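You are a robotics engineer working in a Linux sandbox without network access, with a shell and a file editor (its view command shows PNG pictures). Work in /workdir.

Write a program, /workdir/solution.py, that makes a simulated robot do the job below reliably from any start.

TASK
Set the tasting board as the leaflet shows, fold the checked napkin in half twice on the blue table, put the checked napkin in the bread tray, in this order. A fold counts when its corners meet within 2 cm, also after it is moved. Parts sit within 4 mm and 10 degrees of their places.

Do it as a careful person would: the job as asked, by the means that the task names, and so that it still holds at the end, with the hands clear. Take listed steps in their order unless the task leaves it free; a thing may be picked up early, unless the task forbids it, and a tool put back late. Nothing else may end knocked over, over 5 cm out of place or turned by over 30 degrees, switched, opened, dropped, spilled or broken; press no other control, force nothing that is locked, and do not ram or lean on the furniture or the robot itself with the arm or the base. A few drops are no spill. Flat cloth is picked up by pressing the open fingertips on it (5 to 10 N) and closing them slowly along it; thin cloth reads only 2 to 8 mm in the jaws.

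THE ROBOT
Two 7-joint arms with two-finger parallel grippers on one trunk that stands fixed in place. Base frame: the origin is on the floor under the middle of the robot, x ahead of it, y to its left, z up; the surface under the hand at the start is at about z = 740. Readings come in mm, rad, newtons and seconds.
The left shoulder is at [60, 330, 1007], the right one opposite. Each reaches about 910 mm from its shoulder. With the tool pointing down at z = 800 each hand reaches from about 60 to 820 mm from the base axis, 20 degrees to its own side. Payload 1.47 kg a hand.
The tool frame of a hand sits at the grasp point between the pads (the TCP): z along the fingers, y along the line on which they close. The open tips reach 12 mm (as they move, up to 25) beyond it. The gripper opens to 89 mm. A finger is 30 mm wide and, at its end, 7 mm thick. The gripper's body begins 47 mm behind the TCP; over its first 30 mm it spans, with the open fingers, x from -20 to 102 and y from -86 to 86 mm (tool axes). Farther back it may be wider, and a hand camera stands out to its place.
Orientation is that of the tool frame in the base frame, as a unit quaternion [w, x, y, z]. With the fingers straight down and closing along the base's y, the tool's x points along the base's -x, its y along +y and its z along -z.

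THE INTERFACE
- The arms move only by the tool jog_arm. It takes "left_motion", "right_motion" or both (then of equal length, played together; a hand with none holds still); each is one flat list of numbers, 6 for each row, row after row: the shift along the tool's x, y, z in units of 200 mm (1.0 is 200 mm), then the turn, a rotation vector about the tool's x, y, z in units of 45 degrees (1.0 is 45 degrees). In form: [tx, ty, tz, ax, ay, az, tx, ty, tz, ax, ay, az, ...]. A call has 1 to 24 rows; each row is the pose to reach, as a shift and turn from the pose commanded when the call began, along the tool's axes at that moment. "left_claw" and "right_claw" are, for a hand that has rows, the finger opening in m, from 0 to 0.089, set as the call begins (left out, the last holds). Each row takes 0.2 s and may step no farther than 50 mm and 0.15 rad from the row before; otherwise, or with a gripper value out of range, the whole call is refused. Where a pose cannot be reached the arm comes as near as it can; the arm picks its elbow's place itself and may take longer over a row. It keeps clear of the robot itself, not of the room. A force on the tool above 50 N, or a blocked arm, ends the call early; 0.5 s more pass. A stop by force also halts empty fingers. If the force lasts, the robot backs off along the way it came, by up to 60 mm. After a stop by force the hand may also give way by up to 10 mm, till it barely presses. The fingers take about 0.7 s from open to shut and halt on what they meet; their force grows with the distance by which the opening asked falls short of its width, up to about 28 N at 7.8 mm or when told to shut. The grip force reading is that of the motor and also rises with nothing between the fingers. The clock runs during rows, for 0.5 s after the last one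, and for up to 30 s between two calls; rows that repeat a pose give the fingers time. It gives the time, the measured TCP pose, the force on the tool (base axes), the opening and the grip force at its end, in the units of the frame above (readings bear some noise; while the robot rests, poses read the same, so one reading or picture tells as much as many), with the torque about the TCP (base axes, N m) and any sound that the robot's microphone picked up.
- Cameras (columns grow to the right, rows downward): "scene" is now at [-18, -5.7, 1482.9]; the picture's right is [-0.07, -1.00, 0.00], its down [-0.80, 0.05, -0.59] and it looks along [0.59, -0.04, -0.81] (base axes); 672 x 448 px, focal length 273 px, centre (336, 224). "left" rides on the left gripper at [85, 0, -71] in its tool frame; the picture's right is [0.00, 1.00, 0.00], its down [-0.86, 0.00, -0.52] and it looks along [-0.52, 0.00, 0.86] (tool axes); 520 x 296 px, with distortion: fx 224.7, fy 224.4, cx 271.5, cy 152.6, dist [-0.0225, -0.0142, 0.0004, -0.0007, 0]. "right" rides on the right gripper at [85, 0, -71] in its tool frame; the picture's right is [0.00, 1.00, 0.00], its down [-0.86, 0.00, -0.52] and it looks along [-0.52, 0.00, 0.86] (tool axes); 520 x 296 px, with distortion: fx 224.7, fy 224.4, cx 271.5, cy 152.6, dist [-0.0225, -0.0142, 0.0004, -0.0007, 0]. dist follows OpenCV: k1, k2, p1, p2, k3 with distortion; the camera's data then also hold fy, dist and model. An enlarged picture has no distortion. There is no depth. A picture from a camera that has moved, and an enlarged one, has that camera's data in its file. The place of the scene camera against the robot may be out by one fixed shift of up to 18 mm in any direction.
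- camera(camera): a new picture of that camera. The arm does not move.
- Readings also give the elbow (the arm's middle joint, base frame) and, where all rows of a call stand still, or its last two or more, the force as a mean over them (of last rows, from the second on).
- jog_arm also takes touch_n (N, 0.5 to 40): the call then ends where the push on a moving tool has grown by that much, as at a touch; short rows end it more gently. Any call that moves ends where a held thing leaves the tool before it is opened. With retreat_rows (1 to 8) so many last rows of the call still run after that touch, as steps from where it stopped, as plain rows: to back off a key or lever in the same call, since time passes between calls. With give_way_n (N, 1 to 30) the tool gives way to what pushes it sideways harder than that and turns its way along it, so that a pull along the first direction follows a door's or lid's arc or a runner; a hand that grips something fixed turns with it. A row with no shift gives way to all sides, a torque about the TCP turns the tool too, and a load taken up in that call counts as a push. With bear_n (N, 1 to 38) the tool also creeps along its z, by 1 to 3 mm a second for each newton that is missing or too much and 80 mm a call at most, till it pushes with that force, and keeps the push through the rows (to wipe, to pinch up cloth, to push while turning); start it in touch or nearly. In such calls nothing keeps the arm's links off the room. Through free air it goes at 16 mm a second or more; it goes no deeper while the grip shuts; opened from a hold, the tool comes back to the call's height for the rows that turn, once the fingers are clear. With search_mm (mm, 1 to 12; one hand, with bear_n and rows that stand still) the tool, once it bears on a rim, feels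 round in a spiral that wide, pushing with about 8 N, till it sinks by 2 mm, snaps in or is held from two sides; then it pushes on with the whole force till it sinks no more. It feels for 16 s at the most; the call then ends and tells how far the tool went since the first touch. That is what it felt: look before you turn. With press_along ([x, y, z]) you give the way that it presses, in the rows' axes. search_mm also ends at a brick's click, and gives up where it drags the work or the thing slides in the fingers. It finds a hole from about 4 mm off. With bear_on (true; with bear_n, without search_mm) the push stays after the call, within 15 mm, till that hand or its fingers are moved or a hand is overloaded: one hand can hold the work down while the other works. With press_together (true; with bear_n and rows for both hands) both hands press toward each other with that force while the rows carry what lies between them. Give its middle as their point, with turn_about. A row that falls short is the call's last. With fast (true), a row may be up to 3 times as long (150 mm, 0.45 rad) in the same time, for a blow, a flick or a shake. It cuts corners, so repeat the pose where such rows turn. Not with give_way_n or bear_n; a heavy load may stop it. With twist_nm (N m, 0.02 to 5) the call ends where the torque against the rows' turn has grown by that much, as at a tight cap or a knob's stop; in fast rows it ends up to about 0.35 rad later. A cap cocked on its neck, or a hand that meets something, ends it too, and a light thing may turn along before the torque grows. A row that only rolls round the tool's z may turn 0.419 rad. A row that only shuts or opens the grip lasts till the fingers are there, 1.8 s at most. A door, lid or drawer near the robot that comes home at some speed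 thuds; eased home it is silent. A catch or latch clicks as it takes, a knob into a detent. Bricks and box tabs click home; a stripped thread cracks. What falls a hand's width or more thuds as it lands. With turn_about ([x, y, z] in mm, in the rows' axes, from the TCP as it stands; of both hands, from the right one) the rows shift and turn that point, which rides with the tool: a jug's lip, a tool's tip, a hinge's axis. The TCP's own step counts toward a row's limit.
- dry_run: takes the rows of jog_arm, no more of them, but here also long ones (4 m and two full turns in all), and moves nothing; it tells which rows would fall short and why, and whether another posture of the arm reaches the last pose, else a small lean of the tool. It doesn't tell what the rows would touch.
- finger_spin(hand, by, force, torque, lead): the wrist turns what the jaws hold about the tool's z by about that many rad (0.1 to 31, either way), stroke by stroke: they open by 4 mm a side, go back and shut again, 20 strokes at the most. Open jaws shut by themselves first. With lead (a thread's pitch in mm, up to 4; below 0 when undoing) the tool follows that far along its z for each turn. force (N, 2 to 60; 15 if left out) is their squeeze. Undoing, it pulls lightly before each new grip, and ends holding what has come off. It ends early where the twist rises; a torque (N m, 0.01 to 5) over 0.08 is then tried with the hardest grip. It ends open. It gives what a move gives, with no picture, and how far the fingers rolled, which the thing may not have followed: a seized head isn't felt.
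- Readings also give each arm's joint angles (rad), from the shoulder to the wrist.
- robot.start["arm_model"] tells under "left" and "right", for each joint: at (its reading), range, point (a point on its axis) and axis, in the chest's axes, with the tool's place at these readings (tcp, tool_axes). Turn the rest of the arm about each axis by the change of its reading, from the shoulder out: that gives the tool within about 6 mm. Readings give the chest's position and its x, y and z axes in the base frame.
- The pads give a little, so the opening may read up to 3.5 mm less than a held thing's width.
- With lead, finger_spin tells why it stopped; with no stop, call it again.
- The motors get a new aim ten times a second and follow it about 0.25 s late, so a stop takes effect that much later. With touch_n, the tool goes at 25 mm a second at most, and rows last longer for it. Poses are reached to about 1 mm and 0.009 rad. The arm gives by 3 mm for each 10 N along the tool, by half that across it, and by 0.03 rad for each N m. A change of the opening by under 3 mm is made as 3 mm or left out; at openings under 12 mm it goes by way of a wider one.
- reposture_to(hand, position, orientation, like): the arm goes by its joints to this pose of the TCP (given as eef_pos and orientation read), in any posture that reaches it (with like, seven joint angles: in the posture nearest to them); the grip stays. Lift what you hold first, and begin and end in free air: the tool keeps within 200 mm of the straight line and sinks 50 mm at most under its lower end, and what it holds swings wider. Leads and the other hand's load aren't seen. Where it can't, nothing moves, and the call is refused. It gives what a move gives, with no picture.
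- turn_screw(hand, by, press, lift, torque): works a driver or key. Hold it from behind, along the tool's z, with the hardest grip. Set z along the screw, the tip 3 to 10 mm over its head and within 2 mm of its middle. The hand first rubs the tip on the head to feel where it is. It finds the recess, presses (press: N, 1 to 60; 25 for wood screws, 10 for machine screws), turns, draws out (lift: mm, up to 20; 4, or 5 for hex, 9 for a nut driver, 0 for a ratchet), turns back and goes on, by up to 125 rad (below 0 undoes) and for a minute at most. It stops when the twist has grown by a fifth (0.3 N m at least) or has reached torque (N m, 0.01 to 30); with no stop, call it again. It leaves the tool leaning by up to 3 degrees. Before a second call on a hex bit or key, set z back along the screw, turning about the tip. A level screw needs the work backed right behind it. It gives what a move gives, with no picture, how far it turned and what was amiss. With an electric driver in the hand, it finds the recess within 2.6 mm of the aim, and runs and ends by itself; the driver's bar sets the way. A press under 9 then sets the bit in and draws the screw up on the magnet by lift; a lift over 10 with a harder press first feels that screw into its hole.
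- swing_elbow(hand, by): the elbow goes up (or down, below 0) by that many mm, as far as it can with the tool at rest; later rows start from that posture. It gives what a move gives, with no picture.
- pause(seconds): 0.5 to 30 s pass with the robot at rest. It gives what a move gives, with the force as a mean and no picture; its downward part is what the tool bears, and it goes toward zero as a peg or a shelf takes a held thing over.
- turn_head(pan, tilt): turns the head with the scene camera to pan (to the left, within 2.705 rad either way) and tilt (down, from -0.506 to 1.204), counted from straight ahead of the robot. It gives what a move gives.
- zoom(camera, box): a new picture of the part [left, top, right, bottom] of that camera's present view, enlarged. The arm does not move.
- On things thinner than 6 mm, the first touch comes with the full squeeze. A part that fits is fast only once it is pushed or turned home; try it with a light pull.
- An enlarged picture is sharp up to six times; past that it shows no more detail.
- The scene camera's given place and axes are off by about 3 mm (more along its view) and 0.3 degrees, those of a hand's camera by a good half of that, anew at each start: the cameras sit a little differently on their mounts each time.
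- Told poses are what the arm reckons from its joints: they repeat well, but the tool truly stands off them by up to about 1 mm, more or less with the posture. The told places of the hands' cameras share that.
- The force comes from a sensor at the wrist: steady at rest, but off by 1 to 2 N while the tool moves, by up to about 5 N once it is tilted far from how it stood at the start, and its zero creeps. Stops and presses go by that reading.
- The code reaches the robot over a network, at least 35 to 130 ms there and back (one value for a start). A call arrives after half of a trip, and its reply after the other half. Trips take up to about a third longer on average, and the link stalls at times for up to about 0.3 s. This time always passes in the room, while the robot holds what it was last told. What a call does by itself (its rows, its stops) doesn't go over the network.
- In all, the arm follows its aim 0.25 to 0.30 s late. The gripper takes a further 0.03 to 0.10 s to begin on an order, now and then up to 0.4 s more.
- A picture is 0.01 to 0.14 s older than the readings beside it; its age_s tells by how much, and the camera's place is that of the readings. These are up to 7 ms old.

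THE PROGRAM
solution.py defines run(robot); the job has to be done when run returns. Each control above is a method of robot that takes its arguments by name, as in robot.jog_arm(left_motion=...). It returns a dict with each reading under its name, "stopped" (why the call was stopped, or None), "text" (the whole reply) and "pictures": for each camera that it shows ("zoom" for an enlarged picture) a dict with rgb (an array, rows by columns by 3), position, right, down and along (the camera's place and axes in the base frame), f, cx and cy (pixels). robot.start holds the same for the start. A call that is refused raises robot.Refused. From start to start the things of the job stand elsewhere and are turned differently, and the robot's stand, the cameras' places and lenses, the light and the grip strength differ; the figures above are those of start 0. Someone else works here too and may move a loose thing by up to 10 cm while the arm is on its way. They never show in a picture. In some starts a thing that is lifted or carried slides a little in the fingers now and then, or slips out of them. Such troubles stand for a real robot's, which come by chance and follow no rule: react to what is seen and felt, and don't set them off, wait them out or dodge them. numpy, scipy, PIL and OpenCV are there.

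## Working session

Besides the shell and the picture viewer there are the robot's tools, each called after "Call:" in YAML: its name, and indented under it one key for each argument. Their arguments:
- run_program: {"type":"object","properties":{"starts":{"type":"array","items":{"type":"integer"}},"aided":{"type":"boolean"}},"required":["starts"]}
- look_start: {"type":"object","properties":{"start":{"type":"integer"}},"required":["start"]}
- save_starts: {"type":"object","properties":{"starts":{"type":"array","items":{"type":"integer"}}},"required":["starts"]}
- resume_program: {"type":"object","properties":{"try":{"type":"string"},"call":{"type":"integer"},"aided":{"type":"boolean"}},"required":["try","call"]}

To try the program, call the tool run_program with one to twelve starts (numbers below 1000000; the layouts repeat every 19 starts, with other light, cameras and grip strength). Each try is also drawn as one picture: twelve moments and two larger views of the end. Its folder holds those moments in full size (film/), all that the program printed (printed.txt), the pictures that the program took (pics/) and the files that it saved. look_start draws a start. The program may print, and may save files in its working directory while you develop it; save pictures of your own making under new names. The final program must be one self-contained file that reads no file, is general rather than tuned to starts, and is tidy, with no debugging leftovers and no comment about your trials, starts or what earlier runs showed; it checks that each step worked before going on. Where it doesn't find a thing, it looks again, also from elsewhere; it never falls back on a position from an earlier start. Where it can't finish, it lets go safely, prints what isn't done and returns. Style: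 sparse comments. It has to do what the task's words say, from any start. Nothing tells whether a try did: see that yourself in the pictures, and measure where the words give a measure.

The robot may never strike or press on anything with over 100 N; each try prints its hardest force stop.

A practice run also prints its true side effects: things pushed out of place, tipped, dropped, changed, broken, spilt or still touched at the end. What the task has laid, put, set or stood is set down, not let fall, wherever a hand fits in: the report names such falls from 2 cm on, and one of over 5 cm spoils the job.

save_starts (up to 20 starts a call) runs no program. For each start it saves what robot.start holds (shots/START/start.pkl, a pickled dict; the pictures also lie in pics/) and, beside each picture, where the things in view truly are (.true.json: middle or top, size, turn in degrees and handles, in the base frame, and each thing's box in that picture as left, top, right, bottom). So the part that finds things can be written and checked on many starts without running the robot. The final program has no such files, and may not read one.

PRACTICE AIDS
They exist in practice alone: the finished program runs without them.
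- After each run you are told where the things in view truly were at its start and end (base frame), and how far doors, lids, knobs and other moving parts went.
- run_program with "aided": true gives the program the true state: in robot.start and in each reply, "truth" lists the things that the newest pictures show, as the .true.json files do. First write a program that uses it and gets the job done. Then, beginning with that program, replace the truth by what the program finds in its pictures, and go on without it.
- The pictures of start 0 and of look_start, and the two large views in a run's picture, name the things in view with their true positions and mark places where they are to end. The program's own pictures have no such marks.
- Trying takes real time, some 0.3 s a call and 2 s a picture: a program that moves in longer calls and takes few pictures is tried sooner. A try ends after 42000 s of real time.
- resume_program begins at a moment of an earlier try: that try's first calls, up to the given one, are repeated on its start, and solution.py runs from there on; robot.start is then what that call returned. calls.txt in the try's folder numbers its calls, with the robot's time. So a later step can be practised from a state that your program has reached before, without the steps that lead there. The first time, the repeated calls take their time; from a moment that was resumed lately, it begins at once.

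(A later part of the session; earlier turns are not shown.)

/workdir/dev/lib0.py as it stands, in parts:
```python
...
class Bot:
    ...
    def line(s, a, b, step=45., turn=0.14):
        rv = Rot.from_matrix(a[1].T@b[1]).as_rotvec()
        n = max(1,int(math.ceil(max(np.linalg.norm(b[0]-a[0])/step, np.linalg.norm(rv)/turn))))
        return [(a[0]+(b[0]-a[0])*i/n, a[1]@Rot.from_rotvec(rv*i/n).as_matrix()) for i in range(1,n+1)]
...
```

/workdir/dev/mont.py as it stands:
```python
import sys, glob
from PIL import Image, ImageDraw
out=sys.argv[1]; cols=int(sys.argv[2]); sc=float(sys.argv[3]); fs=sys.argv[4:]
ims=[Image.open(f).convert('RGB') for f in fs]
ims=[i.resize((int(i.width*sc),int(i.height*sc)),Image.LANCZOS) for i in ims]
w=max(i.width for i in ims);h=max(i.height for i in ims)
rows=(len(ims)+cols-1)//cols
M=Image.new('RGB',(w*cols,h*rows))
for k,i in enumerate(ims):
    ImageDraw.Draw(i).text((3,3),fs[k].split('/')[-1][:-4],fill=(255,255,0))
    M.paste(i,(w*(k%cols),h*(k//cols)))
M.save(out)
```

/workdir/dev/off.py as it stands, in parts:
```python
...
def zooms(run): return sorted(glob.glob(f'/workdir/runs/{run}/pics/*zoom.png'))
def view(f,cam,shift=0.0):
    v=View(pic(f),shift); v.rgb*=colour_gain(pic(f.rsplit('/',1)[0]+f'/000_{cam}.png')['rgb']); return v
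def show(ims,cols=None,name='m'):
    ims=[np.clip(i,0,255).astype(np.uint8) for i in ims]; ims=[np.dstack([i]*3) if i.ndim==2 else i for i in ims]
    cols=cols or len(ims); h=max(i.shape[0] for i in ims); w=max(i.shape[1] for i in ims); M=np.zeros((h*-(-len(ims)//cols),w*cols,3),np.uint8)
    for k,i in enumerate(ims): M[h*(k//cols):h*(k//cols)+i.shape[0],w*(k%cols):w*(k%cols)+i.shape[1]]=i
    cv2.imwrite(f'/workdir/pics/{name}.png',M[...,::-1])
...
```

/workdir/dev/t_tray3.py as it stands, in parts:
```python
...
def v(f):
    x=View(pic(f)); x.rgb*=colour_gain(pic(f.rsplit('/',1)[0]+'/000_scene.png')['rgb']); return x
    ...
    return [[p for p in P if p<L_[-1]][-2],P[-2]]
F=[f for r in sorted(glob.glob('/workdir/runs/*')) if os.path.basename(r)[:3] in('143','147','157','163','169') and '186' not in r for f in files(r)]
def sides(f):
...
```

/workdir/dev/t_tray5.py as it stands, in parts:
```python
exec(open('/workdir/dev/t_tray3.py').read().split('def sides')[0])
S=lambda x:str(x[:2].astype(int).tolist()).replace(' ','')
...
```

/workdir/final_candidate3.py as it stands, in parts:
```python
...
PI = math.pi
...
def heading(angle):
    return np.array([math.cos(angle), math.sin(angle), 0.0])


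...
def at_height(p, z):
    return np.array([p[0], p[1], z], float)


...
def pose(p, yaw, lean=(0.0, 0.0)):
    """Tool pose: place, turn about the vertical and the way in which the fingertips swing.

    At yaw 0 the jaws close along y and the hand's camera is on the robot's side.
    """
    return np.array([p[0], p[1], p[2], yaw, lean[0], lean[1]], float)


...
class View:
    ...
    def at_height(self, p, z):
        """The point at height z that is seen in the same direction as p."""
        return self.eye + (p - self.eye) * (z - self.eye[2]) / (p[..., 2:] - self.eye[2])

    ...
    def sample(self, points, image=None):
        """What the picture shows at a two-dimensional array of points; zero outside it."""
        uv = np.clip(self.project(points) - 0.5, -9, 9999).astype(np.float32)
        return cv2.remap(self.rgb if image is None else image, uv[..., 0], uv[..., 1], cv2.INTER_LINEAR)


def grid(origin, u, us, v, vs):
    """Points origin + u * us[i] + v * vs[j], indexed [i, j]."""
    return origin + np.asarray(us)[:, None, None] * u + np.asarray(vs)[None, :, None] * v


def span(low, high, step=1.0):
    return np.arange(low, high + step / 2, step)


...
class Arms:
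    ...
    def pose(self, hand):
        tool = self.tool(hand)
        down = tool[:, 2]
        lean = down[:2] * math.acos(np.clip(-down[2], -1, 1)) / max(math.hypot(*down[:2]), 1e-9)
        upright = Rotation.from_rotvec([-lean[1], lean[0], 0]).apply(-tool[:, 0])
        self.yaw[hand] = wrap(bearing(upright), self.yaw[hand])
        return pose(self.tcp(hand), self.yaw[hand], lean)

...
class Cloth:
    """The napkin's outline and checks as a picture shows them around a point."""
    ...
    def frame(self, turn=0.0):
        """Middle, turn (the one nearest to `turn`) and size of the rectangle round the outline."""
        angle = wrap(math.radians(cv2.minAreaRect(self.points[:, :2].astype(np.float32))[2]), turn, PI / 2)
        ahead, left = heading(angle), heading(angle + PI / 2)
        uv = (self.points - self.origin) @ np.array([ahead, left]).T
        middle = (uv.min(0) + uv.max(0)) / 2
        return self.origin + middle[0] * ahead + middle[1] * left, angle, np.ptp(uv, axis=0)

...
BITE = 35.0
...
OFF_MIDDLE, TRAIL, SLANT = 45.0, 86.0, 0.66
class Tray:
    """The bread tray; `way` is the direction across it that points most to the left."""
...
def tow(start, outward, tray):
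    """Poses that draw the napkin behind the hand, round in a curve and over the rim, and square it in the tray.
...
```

Call:
run_program:
  starts: [208,209,210,211,212,213,214,215,216,217,218,219]

```text
start 208: the program ran to its end; ended at 542 s after 391 calls; force stops 0; side effects: none; picture: runs/184_start208/film.png
truly, at the start (base frame, mm): beer tasting board middle [626.0, -311.0, 751.0], turned -85.0 degrees; tasting glass middle [494.0, -225.0, 784.0], turned 0.0 degrees; wheat beer card middle [370.0, -358.0, 770.0], turned -90.0 degrees; tasting glass middle [292.0, -270.0, 784.0], turned 32.0 degrees; pale beer card middle [370.0, -225.0, 770.0], turned -90.0 degrees; tasting glass middle [502.0, -345.0, 784.0], turned 157.0 degrees; amber beer card middle [370.0, -424.0, 770.0], turned -90.0 degrees; tasting glass middle [429.0, -526.0, 784.0], turned 22.0 degrees; hoppy beer card middle [370.0, -292.0, 770.0], turned -90.0 degrees; checked napkin middle [563.0, 48.0, 741.0], its own corners [[376.0, 233.0, 741.0], [381.0, -130.0, 741.0], [733.0, -127.0, 760.0], [735.0, 232.0, 741.0]], 100% lying open; blue table top [645.0, 20.0, 740.0], turned -90.0 degrees; bread tray top [642.0, 448.0, 745.0], turned -93.0 degrees
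truly, at the end (base frame, mm): beer tasting board middle [625.0, -311.0, 751.0], turned -85.0 degrees; tasting glass middle [632.0, -201.0, 793.0], turned 0.0 degrees; wheat beer card middle [575.0, -206.0, 774.0], turned -85.0 degrees; tasting glass middle [638.0, -272.0, 793.0], turned 32.0 degrees; pale beer card middle [580.0, -279.0, 774.0], turned -85.0 degrees; tasting glass middle [644.0, -345.0, 793.0], turned 157.0 degrees; amber beer card middle [587.0, -350.0, 774.0], turned -85.0 degrees; tasting glass middle [650.0, -416.0, 793.0], turned 22.0 degrees; hoppy beer card middle [593.0, -421.0, 774.0], turned -85.0 degrees; checked napkin middle [642.0, 455.0, 748.0], its own corners [[690.0, 337.0, 747.0], [684.0, 341.0, 748.0], [690.0, 346.0, 752.0], [694.0, 348.0, 746.0]], 27% lying open; blue table top [645.0, 20.0, 740.0], turned -90.0 degrees; bread tray top [642.0, 448.0, 745.0], turned -93.0 degrees; domed lid middle [530.0, 885.0, 748.0], turned -90.0 degrees

start 209: the program ran to its end; ended at 529 s after 383 calls; force stops 0; side effects: none; picture: runs/184_start209/film.png
truly, at the start (base frame, mm): beer tasting board middle [652.0, -414.0, 751.0], turned -76.0 degrees; tasting glass middle [509.0, -237.0, 784.0], turned 14.0 degrees; wheat beer card middle [370.0, -408.0, 770.0], turned -90.0 degrees; tasting glass middle [485.0, -345.0, 784.0], turned -122.0 degrees; pale beer card middle [370.0, -275.0, 770.0], turned -90.0 degrees; tasting glass middle [328.0, -417.0, 784.0], turned -3.0 degrees; amber beer card middle [370.0, -474.0, 770.0], turned -90.0 degrees; tasting glass middle [508.0, -478.0, 784.0], turned 24.0 degrees; hoppy beer card middle [370.0, -342.0, 770.0], turned -90.0 degrees; checked napkin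 middle [516.0, 5.0, 740.0], its own corners [[325.0, 186.0, 741.0], [338.0, -176.0, 741.0], [698.0, -170.0, 741.0], [685.0, 193.0, 741.0]], 100% lying open; blue table top [645.0, -30.0, 740.0], turned -90.0 degrees; bread tray top [602.0, 366.0, 745.0], turned -98.0 degrees
truly, at the end (base frame, mm): beer tasting board middle [652.0, -414.0, 751.0], turned -76.0 degrees; tasting glass middle [641.0, -305.0, 793.0], turned 14.0 degrees; wheat beer card middle [586.0, -319.0, 774.0], turned -76.0 degrees; tasting glass middle [659.0, -376.0, 793.0], turned -122.0 degrees; pale beer card middle [602.0, -389.0, 774.0], turned -76.0 degrees; tasting glass middle [692.0, -514.0, 793.0], turned 96.0 degrees; amber beer card middle [620.0, -459.0, 774.0], turned -76.0 degrees; tasting glass middle [675.0, -445.0, 793.0], turned 24.0 degrees; hoppy beer card middle [637.0, -529.0, 774.0], turned -76.0 degrees; checked napkin middle [601.0, 368.0, 748.0], its own corners [[661.0, 256.0, 747.0], [654.0, 256.0, 748.0], [665.0, 265.0, 752.0], [664.0, 270.0, 746.0]], 26% lying open; blue table top [645.0, -30.0, 740.0], turned -90.0 degrees; bread tray top [602.0, 366.0, 745.0], turned -98.0 degrees; domed lid middle [530.0, 835.0, 748.0], turned -90.0 degrees

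start 210: the program ran to its end; ended at 502 s after 371 calls; force stops 0; side effects: none; picture: runs/184_start210/film.png
truly, at the start (base frame, mm): beer tasting board middle [581.0, -243.0, 751.0], turned -89.0 degrees; tasting glass middle [434.0, -136.0, 784.0], turned -58.0 degrees; wheat beer card middle [270.0, -308.0, 770.0], turned -90.0 degrees; tasting glass middle [343.0, -161.0, 784.0], turned 49.0 degrees; pale beer card middle [270.0, -176.0, 770.0], turned -90.0 degrees; tasting glass middle [436.0, -263.0, 784.0], turned 97.0 degrees; amber beer card middle [270.0, -374.0, 770.0], turned -90.0 degrees; tasting glass middle [470.0, -399.0, 784.0], turned -46.0 degrees; hoppy beer card middle [270.0, -242.0, 770.0], turned -90.0 degrees; checked napkin middle [396.0, 107.0, 740.0], its own corners [[216.0, 299.0, 741.0], [207.0, -63.0, 741.0], [567.0, -79.0, 741.0], [576.0, 284.0, 741.0]], 100% lying open; blue table top [545.0, 70.0, 740.0], turned -90.0 degrees; bread tray top [434.0, 472.0, 745.0], turned -92.0 degrees; leaflet middle [784.0, -200.0, 873.0], turned -92.0 degrees
truly, at the end (base frame, mm): beer tasting board middle [581.0, -243.0, 751.0], turned -89.0 degrees; tasting glass middle [595.0, -134.0, 793.0], turned -58.0 degrees; wheat beer card middle [536.0, -136.0, 774.0], turned -89.0 degrees; tasting glass middle [596.0, -205.0, 793.0], turned 48.0 degrees; pale beer card middle [538.0, -207.0, 774.0], turned -89.0 degrees; tasting glass middle [598.0, -278.0, 793.0], turned 97.0 degrees; amber beer card middle [540.0, -280.0, 774.0], turned -89.0 degrees; tasting glass middle [600.0, -351.0, 793.0], turned -47.0 degrees; hoppy beer card middle [542.0, -352.0, 774.0], turned -89.0 degrees; checked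 napkin middle [434.0, 471.0, 748.0], its own corners [[500.0, 365.0, 747.0], [502.0, 366.0, 747.0], [506.0, 373.0, 752.0], [501.0, 377.0, 746.0]], 26% lying open; blue table top [545.0, 70.0, 740.0], turned -90.0 degrees; bread tray top [434.0, 472.0, 745.0], turned -92.0 degrees; bread tray middle [434.0, 472.0, 755.0], turned -92.0 degrees

start 211: the program ran to its end; ended at 901 s after 685 calls; force stops 0; side effects: none; picture: runs/184_start211/film.png
truly, at the start (base frame, mm): beer tasting board middle [658.0, -467.0, 751.0], turned -83.0 degrees; tasting glass middle [503.0, -349.0, 784.0], turned -160.0 degrees; wheat beer card middle [370.0, -458.0, 770.0], turned -90.0 degrees; tasting glass middle [437.0, -478.0, 784.0], turned 7.0 degrees; pale beer card middle [370.0, -325.0, 770.0], turned -90.0 degrees; tasting glass middle [297.0, -544.0, 784.0], turned 68.0 degrees; amber beer card middle [370.0, -524.0, 770.0], turned -90.0 degrees; tasting glass middle [490.0, -584.0, 784.0], turned -143.0 degrees; hoppy beer card middle [370.0, -392.0, 770.0], turned -90.0 degrees; checked napkin middle [557.0, -44.0, 740.0], its own corners [[376.0, 147.0, 741.0], [369.0, -215.0, 741.0], [729.0, -229.0, 741.0], [735.0, 134.0, 742.0]], 100% lying open; blue table top [645.0, -80.0, 740.0], turned -90.0 degrees; bread tray top [636.0, 301.0, 745.0], turned -116.0 degrees
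truly, at the end (base frame, mm): beer tasting board middle [656.0, -468.0, 751.0], turned -84.0 degrees; tasting glass middle [662.0, -359.0, 793.0], turned -161.0 degrees; wheat beer card middle [603.0, -365.0, 774.0], turned -84.0 degrees; tasting glass middle [669.0, -431.0, 793.0], turned 6.0 degrees; pale beer card middle [610.0, -436.0, 774.0], turned -84.0 degrees; tasting glass middle [676.0, -502.0, 793.0], turned 68.0 degrees; amber beer card middle [618.0, -508.0, 774.0], turned 96.0 degrees; tasting glass middle [684.0, -574.0, 793.0], turned -148.0 degrees; hoppy beer card middle [625.0, -581.0, 774.0], turned -84.0 degrees; checked napkin middle [638.0, 310.0, 754.0], its own corners [[688.0, 195.0, 746.0], [684.0, 195.0, 746.0], [702.0, 201.0, 746.0], [654.0, 218.0, 747.0]], 20% lying open; blue table top [645.0, -80.0, 740.0], turned -90.0 degrees; bread tray top [636.0, 301.0, 745.0], turned -116.0 degrees; domed lid middle [530.0, 785.0, 748.0], turned -90.0 degrees; strawberry tiramisu cup middle [530.0, 875.0, 770.0], turned -50.0 degrees
an arm was stopped: stopped in row 8 (right hand): the held thing left the tool; the commanded pose is now the measured one; trying again
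an arm was stopped: stopped in row 23 (right hand): the held thing left the tool; the commanded pose is now the measured one; trying again
an arm was stopped: stopped in row 5 (right hand): the held thing left the tool; the commanded pose is now the measured one; trying again
the card is not in the hand; trying again
the card is not in the hand; trying again

start 212: the program ran to its end; ended at 557 s after 394 calls; force stops 0; side effects: none; picture: runs/184_start212/film.png
truly, at the start (base frame, mm): beer tasting board middle [560.0, -363.0, 751.0], turned 84.0 degrees; tasting glass middle [421.0, -232.0, 784.0], turned -118.0 degrees; wheat beer card middle [320.0, -408.0, 770.0], turned -90.0 degrees; tasting glass middle [411.0, -433.0, 784.0], turned 49.0 degrees; pale beer card middle [320.0, -276.0, 770.0], turned -90.0 degrees; tasting glass middle [495.0, -581.0, 784.0], turned -149.0 degrees; amber beer card middle [320.0, -474.0, 770.0], turned -90.0 degrees; tasting glass middle [243.0, -188.0, 784.0], turned 128.0 degrees; hoppy beer card middle [320.0, -342.0, 770.0], turned -90.0 degrees; checked napkin middle [515.0, -3.0, 740.0], its own corners [[330.0, 184.0, 741.0], [331.0, -179.0, 741.0], [691.0, -184.0, 741.0], [690.0, 179.0, 741.0]], 100% lying open; blue table top [595.0, -30.0, 740.0], turned -90.0 degrees; bread tray top [434.0, 385.0, 745.0], turned -77.0 degrees; leaflet middle [802.0, -252.0, 873.0], turned -92.0 degrees
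truly, at the end (base frame, mm): beer tasting board middle [560.0, -363.0, 751.0], turned 84.0 degrees; tasting glass middle [556.0, -253.0, 793.0], turned -117.0 degrees; wheat beer card middle [591.0, -474.0, 774.0], turned 84.0 degrees; tasting glass middle [541.0, -396.0, 793.0], turned 50.0 degrees; pale beer card middle [598.0, -403.0, 774.0], turned 84.0 degrees; tasting glass middle [534.0, -468.0, 793.0], turned -148.0 degrees; amber beer card middle [606.0, -331.0, 774.0], turned 84.0 degrees; tasting glass middle [548.0, -325.0, 793.0], turned 127.0 degrees; hoppy beer card middle [613.0, -260.0, 774.0], turned 84.0 degrees; checked napkin middle [432.0, 388.0, 748.0], its own corners [[507.0, 285.0, 747.0], [506.0, 291.0, 748.0], [508.0, 298.0, 754.0], [507.0, 294.0, 746.0]], 26% lying open; blue table top [595.0, -30.0, 740.0], turned -90.0 degrees; bread tray top [434.0, 385.0, 745.0], turned -77.0 degrees; bread tray middle [434.0, 385.0, 755.0], turned -77.0 degrees; domed lid middle [480.0, 835.0, 748.0], turned -90.0 degrees; domed lid middle [570.0, 835.0, 748.0], turned -90.0 degrees

start 213: the program ran to its end; ended at 530 s after 396 calls; force stops 0; side effects: none; picture: runs/184_start213/film.png
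truly, at the start (base frame, mm): beer tasting board middle [598.0, -326.0, 751.0], turned -107.0 degrees; tasting glass middle [364.0, -201.0, 784.0], turned -99.0 degrees; wheat beer card middle [320.0, -358.0, 770.0], turned -90.0 degrees; tasting glass middle [454.0, -187.0, 784.0], turned -111.0 degrees; pale beer card middle [320.0, -226.0, 770.0], turned -90.0 degrees; tasting glass middle [405.0, -360.0, 784.0], turned 149.0 degrees; amber beer card middle [320.0, -424.0, 770.0], turned -90.0 degrees; tasting glass middle [523.0, -531.0, 784.0], turned 93.0 degrees; hoppy beer card middle [320.0, -292.0, 770.0], turned -90.0 degrees; checked napkin middle [475.0, 45.0, 740.0], its own corners [[291.0, 234.0, 741.0], [290.0, -129.0, 741.0], [650.0, -138.0, 741.0], [651.0, 226.0, 741.0]], 100% lying open; blue table top [595.0, 20.0, 740.0], turned -90.0 degrees; bread tray top [501.0, 438.0, 745.0], turned -75.0 degrees
truly, at the end (base frame, mm): beer tasting board middle [598.0, -326.0, 751.0], turned -107.0 degrees; tasting glass middle [624.0, -295.0, 793.0], turned -69.0 degrees; wheat beer card middle [589.0, -210.0, 774.0], turned -107.0 degrees; tasting glass middle [646.0, -226.0, 793.0], turned -111.0 degrees; pale beer card middle [567.0, -280.0, 774.0], turned -107.0 degrees; tasting glass middle [604.0, -365.0, 793.0], turned 149.0 degrees; amber beer card middle [548.0, -348.0, 774.0], turned -107.0 degrees; tasting glass middle [584.0, -434.0, 793.0], turned 92.0 degrees; hoppy beer card middle [527.0, -416.0, 774.0], turned -107.0 degrees; checked napkin middle [504.0, 447.0, 749.0], its own corners [[596.0, 360.0, 747.0], [595.0, 359.0, 747.0], [598.0, 370.0, 751.0], [592.0, 374.0, 746.0]], 26% lying open; blue table top [595.0, 20.0,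 740.0], turned -90.0 degrees; bread tray top [501.0, 438.0, 745.0], turned -75.0 degrees; bread tray middle [501.0, 438.0, 755.0], turned -75.0 degrees; domed lid middle [480.0, 885.0, 748.0], turned -90.0 degrees

start 214: the program ran to its end; ended at 538 s after 381 calls; force stops 0; side effects: none; picture: runs/184_start214/film.png
truly, at the start (base frame, mm): beer tasting board middle [687.0, -381.0, 751.0], turned -92.0 degrees; tasting glass middle [538.0, -322.0, 784.0], turned -2.0 degrees; wheat beer card middle [370.0, -408.0, 770.0], turned -90.0 degrees; tasting glass middle [393.0, -593.0, 784.0], turned -136.0 degrees; pale beer card middle [370.0, -275.0, 770.0], turned -90.0 degrees; tasting glass middle [430.0, -224.0, 784.0], turned 31.0 degrees; amber beer card middle [370.0, -474.0, 770.0], turned -90.0 degrees; tasting glass middle [450.0, -400.0, 784.0], turned -139.0 degrees; hoppy beer card middle [370.0, -342.0, 770.0], turned -90.0 degrees; checked napkin middle [525.0, -5.0, 740.0], its own corners [[341.0, 184.0, 741.0], [340.0, -179.0, 741.0], [700.0, -188.0, 741.0], [701.0, 176.0, 741.0]], 100% lying open; blue table top [645.0, -30.0, 740.0], turned -90.0 degrees; bread tray top [602.0, 342.0, 745.0], turned -102.0 degrees
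truly, at the end (base frame, mm): beer tasting board middle [687.0, -382.0, 751.0], turned -92.0 degrees; tasting glass middle [705.0, -345.0, 793.0], turned -2.0 degrees; wheat beer card middle [649.0, -272.0, 774.0], turned -92.0 degrees; tasting glass middle [700.0, -492.0, 793.0], turned -136.0 degrees; pale beer card middle [646.0, -343.0, 774.0], turned -92.0 degrees; tasting glass middle [708.0, -273.0, 793.0], turned 31.0 degrees; amber beer card middle [644.0, -416.0, 774.0], turned -92.0 degrees; tasting glass middle [702.0, -418.0, 793.0], turned -138.0 degrees; hoppy beer card middle [641.0, -488.0, 774.0], turned -92.0 degrees; checked napkin middle [604.0, 350.0, 748.0], its own corners [[631.0, 225.0, 747.0], [624.0, 228.0, 748.0], [632.0, 236.0, 754.0], [636.0, 235.0, 746.0]], 27% lying open; blue table top [645.0, -30.0, 740.0], turned -90.0 degrees; bread tray top [602.0, 342.0, 745.0], turned -102.0 degrees; domed lid middle [530.0, 835.0, 748.0], turned -90.0 degrees

start 215: the program ran to its end; ended at 600 s after 417 calls; force stops 0; side effects: none; picture: runs/184_start215/film.png
truly, at the start (base frame, mm): beer tasting board middle [534.0, -565.0, 751.0], turned -7.0 degrees; tasting glass middle [562.0, -429.0, 784.0], turned 4.0 degrees; wheat beer card middle [320.0, -458.0, 770.0], turned -90.0 degrees; tasting glass middle [243.0, -266.0, 784.0], turned -96.0 degrees; pale beer card middle [320.0, -326.0, 770.0], turned -90.0 degrees; tasting glass middle [271.0, -534.0, 784.0], turned 89.0 degrees; amber beer card middle [320.0, -524.0, 770.0], turned -90.0 degrees; tasting glass middle [387.0, -284.0, 784.0], turned -137.0 degrees; hoppy beer card middle [320.0, -392.0, 770.0], turned -90.0 degrees; checked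 napkin middle [438.0, -51.0, 740.0], its own corners [[256.0, 139.0, 741.0], [251.0, -224.0, 741.0], [611.0, -235.0, 741.0], [616.0, 128.0, 741.0]], 100% lying open; blue table top [595.0, -80.0, 740.0], turned -90.0 degrees; bread tray top [493.0, 343.0, 745.0], turned -83.0 degrees
truly, at the end (base frame, mm): beer tasting board middle [534.0, -565.0, 751.0], turned -7.0 degrees; tasting glass middle [572.0, -554.0, 793.0], turned 5.0 degrees; wheat beer card middle [422.0, -593.0, 774.0], turned -7.0 degrees; tasting glass middle [644.0, -564.0, 793.0], turned -94.0 degrees; pale beer card middle [493.0, -602.0, 774.0], turned -7.0 degrees; tasting glass middle [430.0, -536.0, 793.0], turned 87.0 degrees; amber beer card middle [565.0, -611.0, 774.0], turned -7.0 degrees; tasting glass middle [501.0, -545.0, 793.0], turned -137.0 degrees; hoppy beer card middle [637.0, -620.0, 774.0], turned -7.0 degrees; checked napkin middle [486.0, 353.0, 748.0], its own corners [[554.0, 244.0, 747.0], [549.0, 248.0, 748.0], [551.0, 255.0, 754.0], [555.0, 256.0, 746.0]], 26% lying open; blue table top [595.0, -80.0, 740.0], turned -90.0 degrees; bread tray top [493.0, 343.0, 745.0], turned -83.0 degrees; domed lid middle [480.0, 785.0, 748.0], turned -90.0 degrees; strawberry tiramisu cup middle [480.0, 875.0, 770.0], turned -50.0 degrees; bread tray middle [493.0, 343.0, 755.0], turned -83.0 degrees; domed lid middle [570.0, 785.0, 748.0], turned -90.0 degrees
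the glass is not where it was; trying again

start 216: the program ran to its end; ended at 533 s after 388 calls; force stops 0; side effects: none; picture: runs/184_start216/film.png
truly, at the start (base frame, mm): beer tasting board middle [686.0, -250.0, 751.0], turned -87.0 degrees; tasting glass middle [541.0, -137.0, 784.0], turned 119.0 degrees; wheat beer card middle [370.0, -308.0, 770.0], turned -90.0 degrees; tasting glass middle [467.0, -220.0, 784.0], turned 8.0 degrees; pale beer card middle [370.0, -175.0, 770.0], turned -90.0 degrees; tasting glass middle [556.0, -398.0, 784.0], turned 128.0 degrees; amber beer card middle [370.0, -374.0, 770.0], turned -90.0 degrees; tasting glass middle [412.0, -475.0, 784.0], turned 50.0 degrees; hoppy beer card middle [370.0, -242.0, 770.0], turned -90.0 degrees; checked napkin middle [555.0, 101.0, 740.0], its own corners [[361.0, 279.0, 741.0], [380.0, -83.0, 741.0], [740.0, -71.0, 741.0], [720.0, 292.0, 741.0]], 100% lying open; blue table top [645.0, 70.0, 740.0], turned -90.0 degrees; bread tray top [496.0, 450.0, 745.0], turned -105.0 degrees; bread tray middle [496.0, 450.0, 755.0], turned -105.0 degrees; leaflet middle [879.0, -274.0, 873.0], turned -94.0 degrees
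truly, at the end (base frame, mm): beer tasting board middle [686.0, -249.0, 751.0], turned -87.0 degrees; tasting glass middle [697.0, -140.0, 793.0], turned 118.0 degrees; wheat beer card middle [639.0, -144.0, 774.0], turned -87.0 degrees; tasting glass middle [701.0, -212.0, 793.0], turned 8.0 degrees; pale beer card middle [643.0, -215.0, 774.0], turned -87.0 degrees; tasting glass middle [709.0, -356.0, 793.0], turned 128.0 degrees; amber beer card middle [646.0, -288.0, 774.0], turned -87.0 degrees; tasting glass middle [705.0, -284.0, 793.0], turned 49.0 degrees; hoppy beer card middle [650.0, -359.0, 774.0], turned -87.0 degrees; checked napkin middle [489.0, 464.0, 749.0], its own corners [[506.0, 341.0, 747.0], [511.0, 340.0, 747.0], [517.0, 343.0, 750.0], [505.0, 353.0, 746.0]], 27% lying open; blue table top [645.0, 70.0, 740.0], turned -90.0 degrees; bread tray top [496.0, 450.0, 745.0], turned -105.0 degrees; bread tray middle [496.0, 450.0, 755.0], turned -105.0 degrees

start 217: the program ran to its end; ended at 555 s after 411 calls; force stops 0; side effects: none; picture: runs/184_start217/film.png
truly, at the start (base frame, mm): beer tasting board middle [628.0, -309.0, 751.0], turned -86.0 degrees; tasting glass middle [380.0, -339.0, 784.0], turned -169.0 degrees; wheat beer card middle [320.0, -358.0, 770.0], turned -90.0 degrees; tasting glass middle [457.0, -457.0, 784.0], turned -77.0 degrees; pale beer card middle [320.0, -226.0, 770.0], turned -90.0 degrees; tasting glass middle [507.0, -342.0, 784.0], turned -175.0 degrees; amber beer card middle [320.0, -424.0, 770.0], turned -90.0 degrees; tasting glass middle [262.0, -256.0, 784.0], turned 85.0 degrees; hoppy beer card middle [320.0, -292.0, 770.0], turned -90.0 degrees; checked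 napkin middle [497.0, 40.0, 740.0], its own corners [[319.0, 234.0, 741.0], [306.0, -128.0, 741.0], [666.0, -148.0, 741.0], [679.0, 215.0, 741.0]], 100% lying open; blue table top [595.0, 20.0, 740.0], turned -90.0 degrees; bread tray top [574.0, 402.0, 745.0], turned -87.0 degrees; leaflet middle [809.0, -275.0, 873.0], turned -91.0 degrees
truly, at the end (base frame, mm): beer tasting board middle [628.0, -309.0, 751.0], turned -86.0 degrees; tasting glass middle [641.0, -271.0, 793.0], turned -169.0 degrees; wheat beer card middle [578.0, -204.0, 774.0], turned -86.0 degrees; tasting glass middle [653.0, -414.0, 793.0], turned -76.0 degrees; pale beer card middle [583.0, -276.0, 774.0], turned -86.0 degrees; tasting glass middle [647.0, -343.0, 793.0], turned -175.0 degrees; amber beer card middle [589.0, -348.0, 774.0], turned -86.0 degrees; tasting glass middle [636.0, -199.0, 793.0], turned 25.0 degrees; hoppy beer card middle [594.0, -419.0, 774.0], turned -86.0 degrees; checked napkin middle [573.0, 419.0, 749.0], its own corners [[648.0, 322.0, 747.0], [644.0, 319.0, 747.0], [649.0, 324.0, 752.0], [648.0, 326.0, 746.0]], 25% lying open; blue table top [595.0, 20.0, 740.0], turned -90.0 degrees; bread tray top [574.0, 402.0, 745.0], turned -87.0 degrees; domed lid middle [480.0, 885.0, 748.0], turned -90.0 degrees; bread tray middle [574.0, 402.0, 755.0], turned -87.0 degrees
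an arm was stopped: stopped in row 3 (right hand): the held thing left the tool; the commanded pose is now the measured one; trying again

start 218: the program ran to its end; ended at 577 s after 397 calls; force stops 0; side effects: none; picture: runs/184_start218/film.png
truly, at the start (base frame, mm): beer tasting board middle [585.0, -340.0, 751.0], turned 85.0 degrees; tasting glass middle [462.0, -175.0, 784.0], turned 168.0 degrees; wheat beer card middle [270.0, -308.0, 770.0], turned -90.0 degrees; tasting glass middle [337.0, -490.0, 784.0], turned -4.0 degrees; pale beer card middle [270.0, -176.0, 770.0], turned -90.0 degrees; tasting glass middle [335.0, -360.0, 784.0], turned 42.0 degrees; amber beer card middle [270.0, -374.0, 770.0], turned -90.0 degrees; tasting glass middle [440.0, -444.0, 784.0], turned 89.0 degrees; hoppy beer card middle [270.0, -242.0, 770.0], turned -90.0 degrees; checked napkin middle [441.0, 81.0, 740.0], its own corners [[286.0, 294.0, 741.0], [233.0, -65.0, 741.0], [588.0, -124.0, 741.0], [641.0, 235.0, 741.0]], 100% lying open; blue table top [545.0, 70.0, 740.0], turned -90.0 degrees; bread tray top [476.0, 452.0, 745.0], turned -82.0 degrees
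truly, at the end (base frame, mm): beer tasting board middle [585.0, -340.0, 751.0], turned 85.0 degrees; tasting glass middle [578.0, -230.0, 793.0], turned 168.0 degrees; wheat beer card middle [617.0, -450.0, 774.0], turned 85.0 degrees; tasting glass middle [571.0, -301.0, 793.0], turned -3.0 degrees; pale beer card middle [624.0, -379.0, 774.0], turned 85.0 degrees; tasting glass middle [565.0, -374.0, 793.0], turned 42.0 degrees; amber beer card middle [630.0, -307.0, 774.0], turned 85.0 degrees; tasting glass middle [559.0, -445.0, 793.0], turned 90.0 degrees; hoppy beer card middle [636.0, -236.0, 774.0], turned 85.0 degrees; checked napkin middle [477.0, 460.0, 748.0], its own corners [[543.0, 356.0, 746.0], [555.0, 357.0, 748.0], [559.0, 366.0, 752.0], [541.0, 371.0, 745.0]], 27% lying open; blue table top [545.0, 70.0, 740.0], turned -90.0 degrees; bread tray top [476.0, 452.0, 745.0], turned -82.0 degrees; bread tray middle [476.0, 452.0, 755.0], turned -82.0 degrees
the white card does not stand in its slot; trying again

start 219: the program ran to its end; ended at 552 s after 400 calls; force stops 0; side effects: none; picture: runs/184_start219/film.png
truly, at the start (base frame, mm): beer tasting board middle [666.0, -297.0, 751.0], turned -101.0 degrees; tasting glass middle [515.0, -176.0, 784.0], turned 23.0 degrees; wheat beer card middle [370.0, -308.0, 770.0], turned -90.0 degrees; tasting glass middle [321.0, -152.0, 784.0], turned -11.0 degrees; pale beer card middle [370.0, -175.0, 770.0], turned -90.0 degrees; tasting glass middle [496.0, -290.0, 784.0], turned -99.0 degrees; amber beer card middle [370.0, -374.0, 770.0], turned -90.0 degrees; tasting glass middle [429.0, -403.0, 784.0], turned 141.0 degrees; hoppy beer card middle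 [370.0, -242.0, 770.0], turned -90.0 degrees; checked napkin middle [547.0, 102.0, 740.0], its own corners [[366.0, 293.0, 741.0], [360.0, -70.0, 741.0], [719.0, -83.0, 741.0], [725.0, 281.0, 741.0]], 100% lying open; blue table top [645.0, 70.0, 740.0], turned -90.0 degrees; bread tray top [477.0, 481.0, 745.0], turned -110.0 degrees
truly, at the end (base frame, mm): beer tasting board middle [666.0, -297.0, 751.0], turned -101.0 degrees; tasting glass middle [702.0, -194.0, 793.0], turned 24.0 degrees; wheat beer card middle [644.0, -183.0, 774.0], turned -101.0 degrees; tasting glass middle [689.0, -264.0, 793.0], turned -72.0 degrees; pale beer card middle [631.0, -254.0, 774.0], turned -101.0 degrees; tasting glass middle [675.0, -335.0, 793.0], turned -99.0 degrees; amber beer card middle [618.0, -325.0, 774.0], turned -101.0 degrees; tasting glass middle [663.0, -407.0, 793.0], turned 141.0 degrees; hoppy beer card middle [605.0, -395.0, 774.0], turned -101.0 degrees; checked napkin middle [481.0, 478.0, 748.0], its own corners [[509.0, 356.0, 747.0], [507.0, 357.0, 748.0], [515.0, 363.0, 752.0], [515.0, 368.0, 746.0]], 27% lying open; blue table top [645.0, 70.0, 740.0], turned -90.0 degrees; bread tray top [477.0, 481.0, 745.0], turned -110.0 degrees; bread tray middle [477.0, 481.0, 755.0], turned -110.0 degrees
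```

```bash
cd /workdir && python3 - <<'EOF'
import numpy as np
C={208:[[690,337,747],[684,341,748],[690,346,752],[694,348,746]],209:[[661,256,747],[654,256,748],[665,265,752],[664,270,746]],210:[[500,365,747],[502,366,747],[506,373,752],[501,377,746]],211:[[688,195,746],[684,195,746],[702,201,746],[654,218,747]],212:[[507,285,747],[506,291,748],[508,298,754],[507,294,746]],213:[[596,360,747],[595,359,747],[598,370,751],[592,374,746]],214:[[631,225,747],[624,228,748],[632,236,754],[636,235,746]],215:[[554,244,747],[549,248,748],[551,255,754],[555,256,746]],216:[[506,341,747],[511,340,747],[517,343,750],[505,353,746]],217:[[648,322,747],[644,319,747],[649,324,752],[648,326,746]],218:[[543,356,746],[555,357,748],[559,366,752],[541,371,745]],219:[[509,356,747],[507,357,748],[515,363,752],[515,368,746]]}
print({k:round(float(np.linalg.norm(np.array(c)[:,None]-np.array(c),axis=2).max()),1) for k,c in C.items()})
EOF
ls runs/184_start211/pics/*.png | tail -12; tail -24 runs/184_start211/calls.txt; ls runs/184_start211/film; P=($(ls runs/184_start211/pics/*.png | tail -8)); python3 dev/mont.py pics/m.png 2 1.0 ${P[1]} ${P[3]} ${P[4]} ${P[7]}
```

```text
{208: 12.4, 209: 17.3, 210: 12.1, 211: 50.9, 212: 14.8, 213: 15.3, 214: 14.0, 215: 13.4, 216: 16.1, 217: 8.7, 218: 20.0, 219: 13.7}
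runs/184_start211/pics/679_zoom.png
runs/184_start211/pics/699_scene.png
runs/184_start211/pics/700_zoom.png
runs/184_start211/pics/703_scene.png
runs/184_start211/pics/704_scene.png
runs/184_start211/pics/705_zoom.png
runs/184_start211/pics/707_left.png
runs/184_start211/pics/726_scene.png
runs/184_start211/pics/728_scene.png
runs/184_start211/pics/735_scene.png
runs/184_start211/pics/736_scene.png
runs/184_start211/pics/737_zoom.png
662 857.3 s jog_arm
663 858.6 s jog_arm
664 859.4 s jog_arm
665 860.2 s jog_arm
666 861.5 s jog_arm
667 862.3 s jog_arm
668 863.7 s jog_arm
669 865.0 s jog_arm
670 865.8 s jog_arm
671 866.6 s jog_arm
672 872.0 s jog_arm
673 876.0 s jog_arm
674 876.1 s camera
675 881.5 s jog_arm
676 881.6 s camera
677 887.0 s jog_arm
678 892.0 s jog_arm
679 893.3 s jog_arm
680 894.5 s jog_arm
681 899.0 s jog_arm
682 900.2 s reposture_to
683 900.3 s camera
684 900.7 s camera
685 900.9 s zoom
00_0s.png
01_53s.png
02_93s.png
03_150s.png
04_217s.png
05_334s.png
06_463s.png
07_667s.png
08_754s.png
09_838s.png
10_876s.png
11_901s.png
```

View /workdir/pics/m.png

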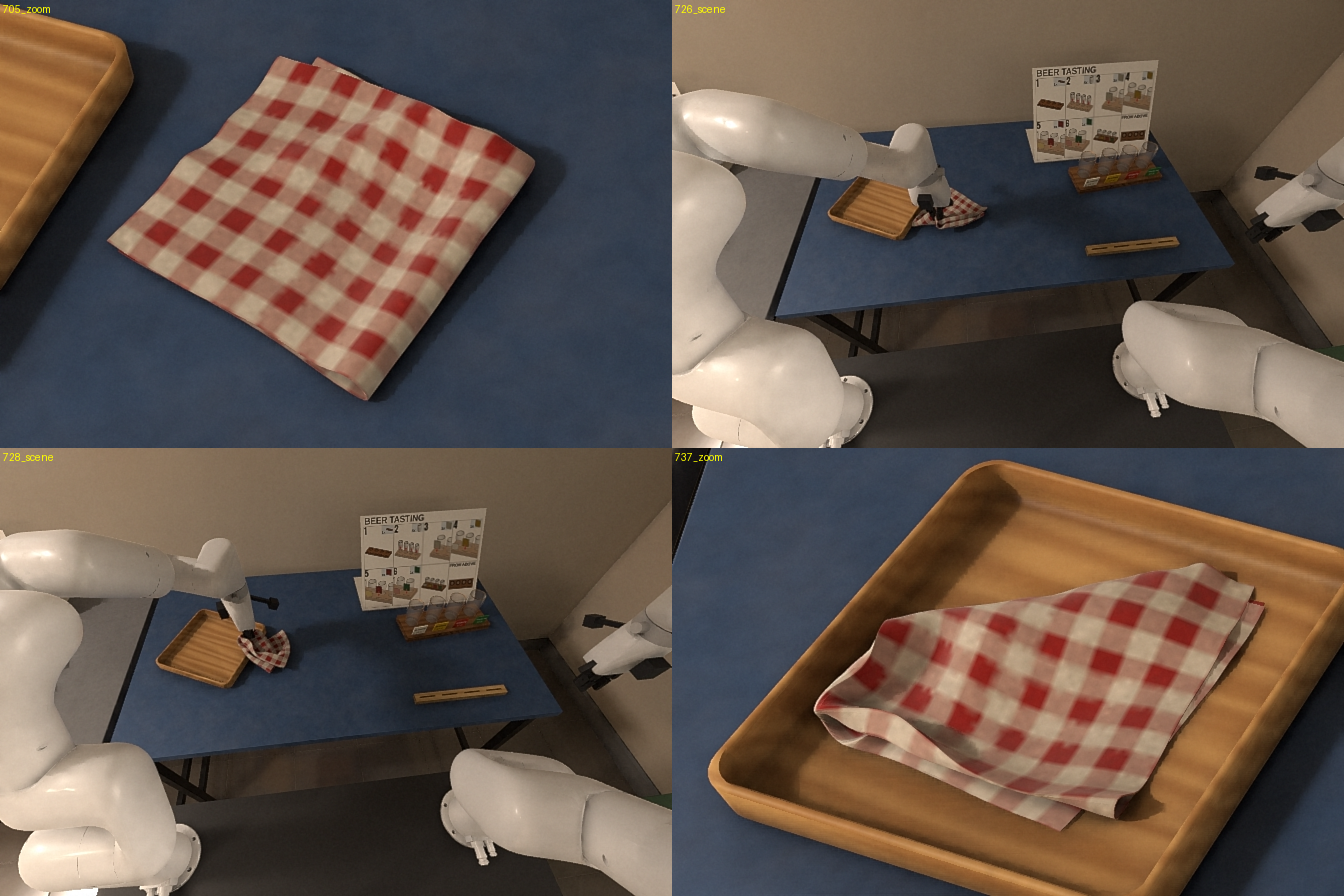

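```bash
cd /workdir && cat > dev/t_routes.py <<'EOF'
exec(open('/workdir/dev/t_tray3.py').read().split('F=[f')[0])
ims=[]
for run in sys.argv[1:]:
    run=os.path.basename(run); r='/workdir/runs/'+run; P=sorted(glob.glob(f'{r}/pics/*_scene.png')); L_=sorted(glob.glob(f'{r}/pics/*_left.png'))[-1]
    w=v([p for p in P if p<L_][-2]); tray=Tray(w); n=Cloth(view([z for z in zooms(run) if z<L_][-1],'scene'),[520,100,749],500,2.0); middle,angle,size=n.frame(PI/4)
    spot=middle-heading(angle)*(size[0]/2-BITE)+heading(angle-PI/2)*OFF_MIDDLE; base=pose(at_height(spot,766),angle+1.5*PI); route=tow(base,angle+PI,tray)
    o=at_height(middle,745); G=grid(o,-X,span(-200,200,1.5),-Y,span(-330,200,1.5)); px=lambda p:(int((o[1]-p[1]+330)/1.5),int((o[0]-p[0]+200)/1.5))
    im=np.ascontiguousarray(np.clip(w.sample(G)*1.3,0,255).astype(np.uint8))
    for Q in route:
        cv2.line(im,px(Q),px(Q[:3]+14*heading(Q[3]+PI/2)),(0,255,0) if Q[2]<787 else (255,255,0) if Q[2]<811 else (0,255,255),1)
    cv2.putText(im,run[9:]+f' {middle[:2].round()}',(3,14),0,.5,(255,255,0)); ims+=[im,v([p for p in P if p>L_][0]).sample(G)*1.3]
show(ims,4)
EOF
python3 dev/t_routes.py 184_start211 163_start192 157_start173 184_start218 184_start214 184_start209
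```

```text
Traceback (most recent call last):
  File "/workdir/dev/t_routes.py", line 11, in <module>
    cv2.putText(im,run[9:]+f' {middle[:2].round()}',(3,14),0,.5,(255,255,0)); ims+=[im,v([p for p in P if p>L_][0]).sample(G)*1.3]
                                                                                         ~~~~~~~~~~~~~~~~~~~~~~^^^
IndexError: list index out of range
```

View /workdir/pics/m.png

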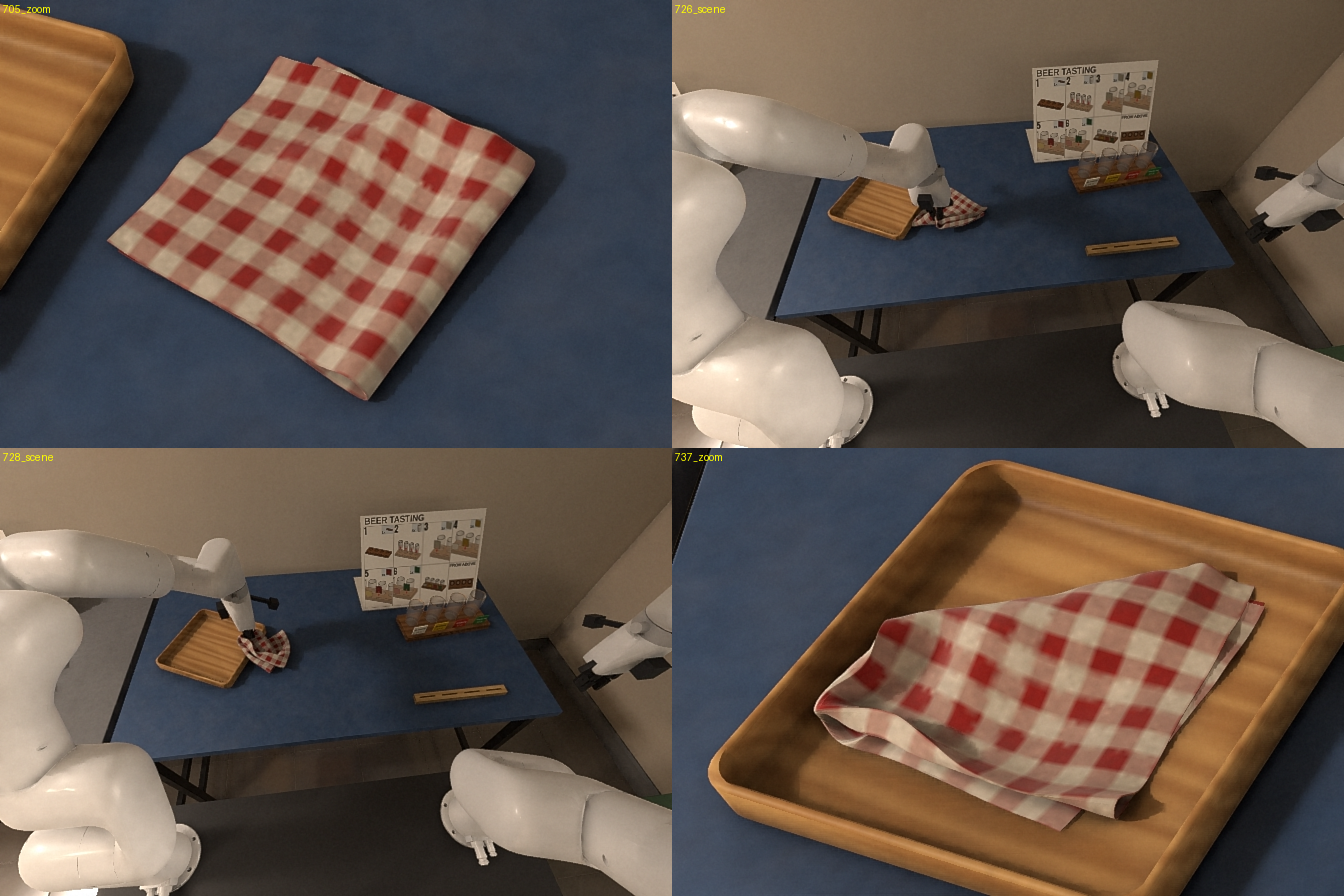

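```bash
cd /workdir && for r in 163_start192 157_start173 184_start218 184_start214 184_start209; do echo $r $(ls runs/$r/pics/*.png | tail -7 | xargs -n1 basename); done
```

```text
163_start192 382_scene.png 383_zoom.png 385_left.png 405_scene.png 414_scene.png 415_scene.png 416_zoom.png
157_start173 381_scene.png 382_zoom.png 384_left.png 404_scene.png 412_scene.png 413_scene.png 414_zoom.png
184_start218 407_zoom.png 409_left.png 430_scene.png 432_scene.png 439_scene.png 440_scene.png 441_zoom.png
184_start214 413_scene.png 414_scene.png 415_zoom.png 417_left.png 418_zoom.png 421_left.png 422_zoom.png
184_start209 393_zoom.png 395_left.png 415_scene.png 418_scene.png 425_scene.png 426_scene.png 427_zoom.png
```

```bash
cd /workdir && python3 dev/t_routes.py 184_start211 163_start192 157_start173 184_start218 169_start195 184_start209
```

```text
(no output)
```

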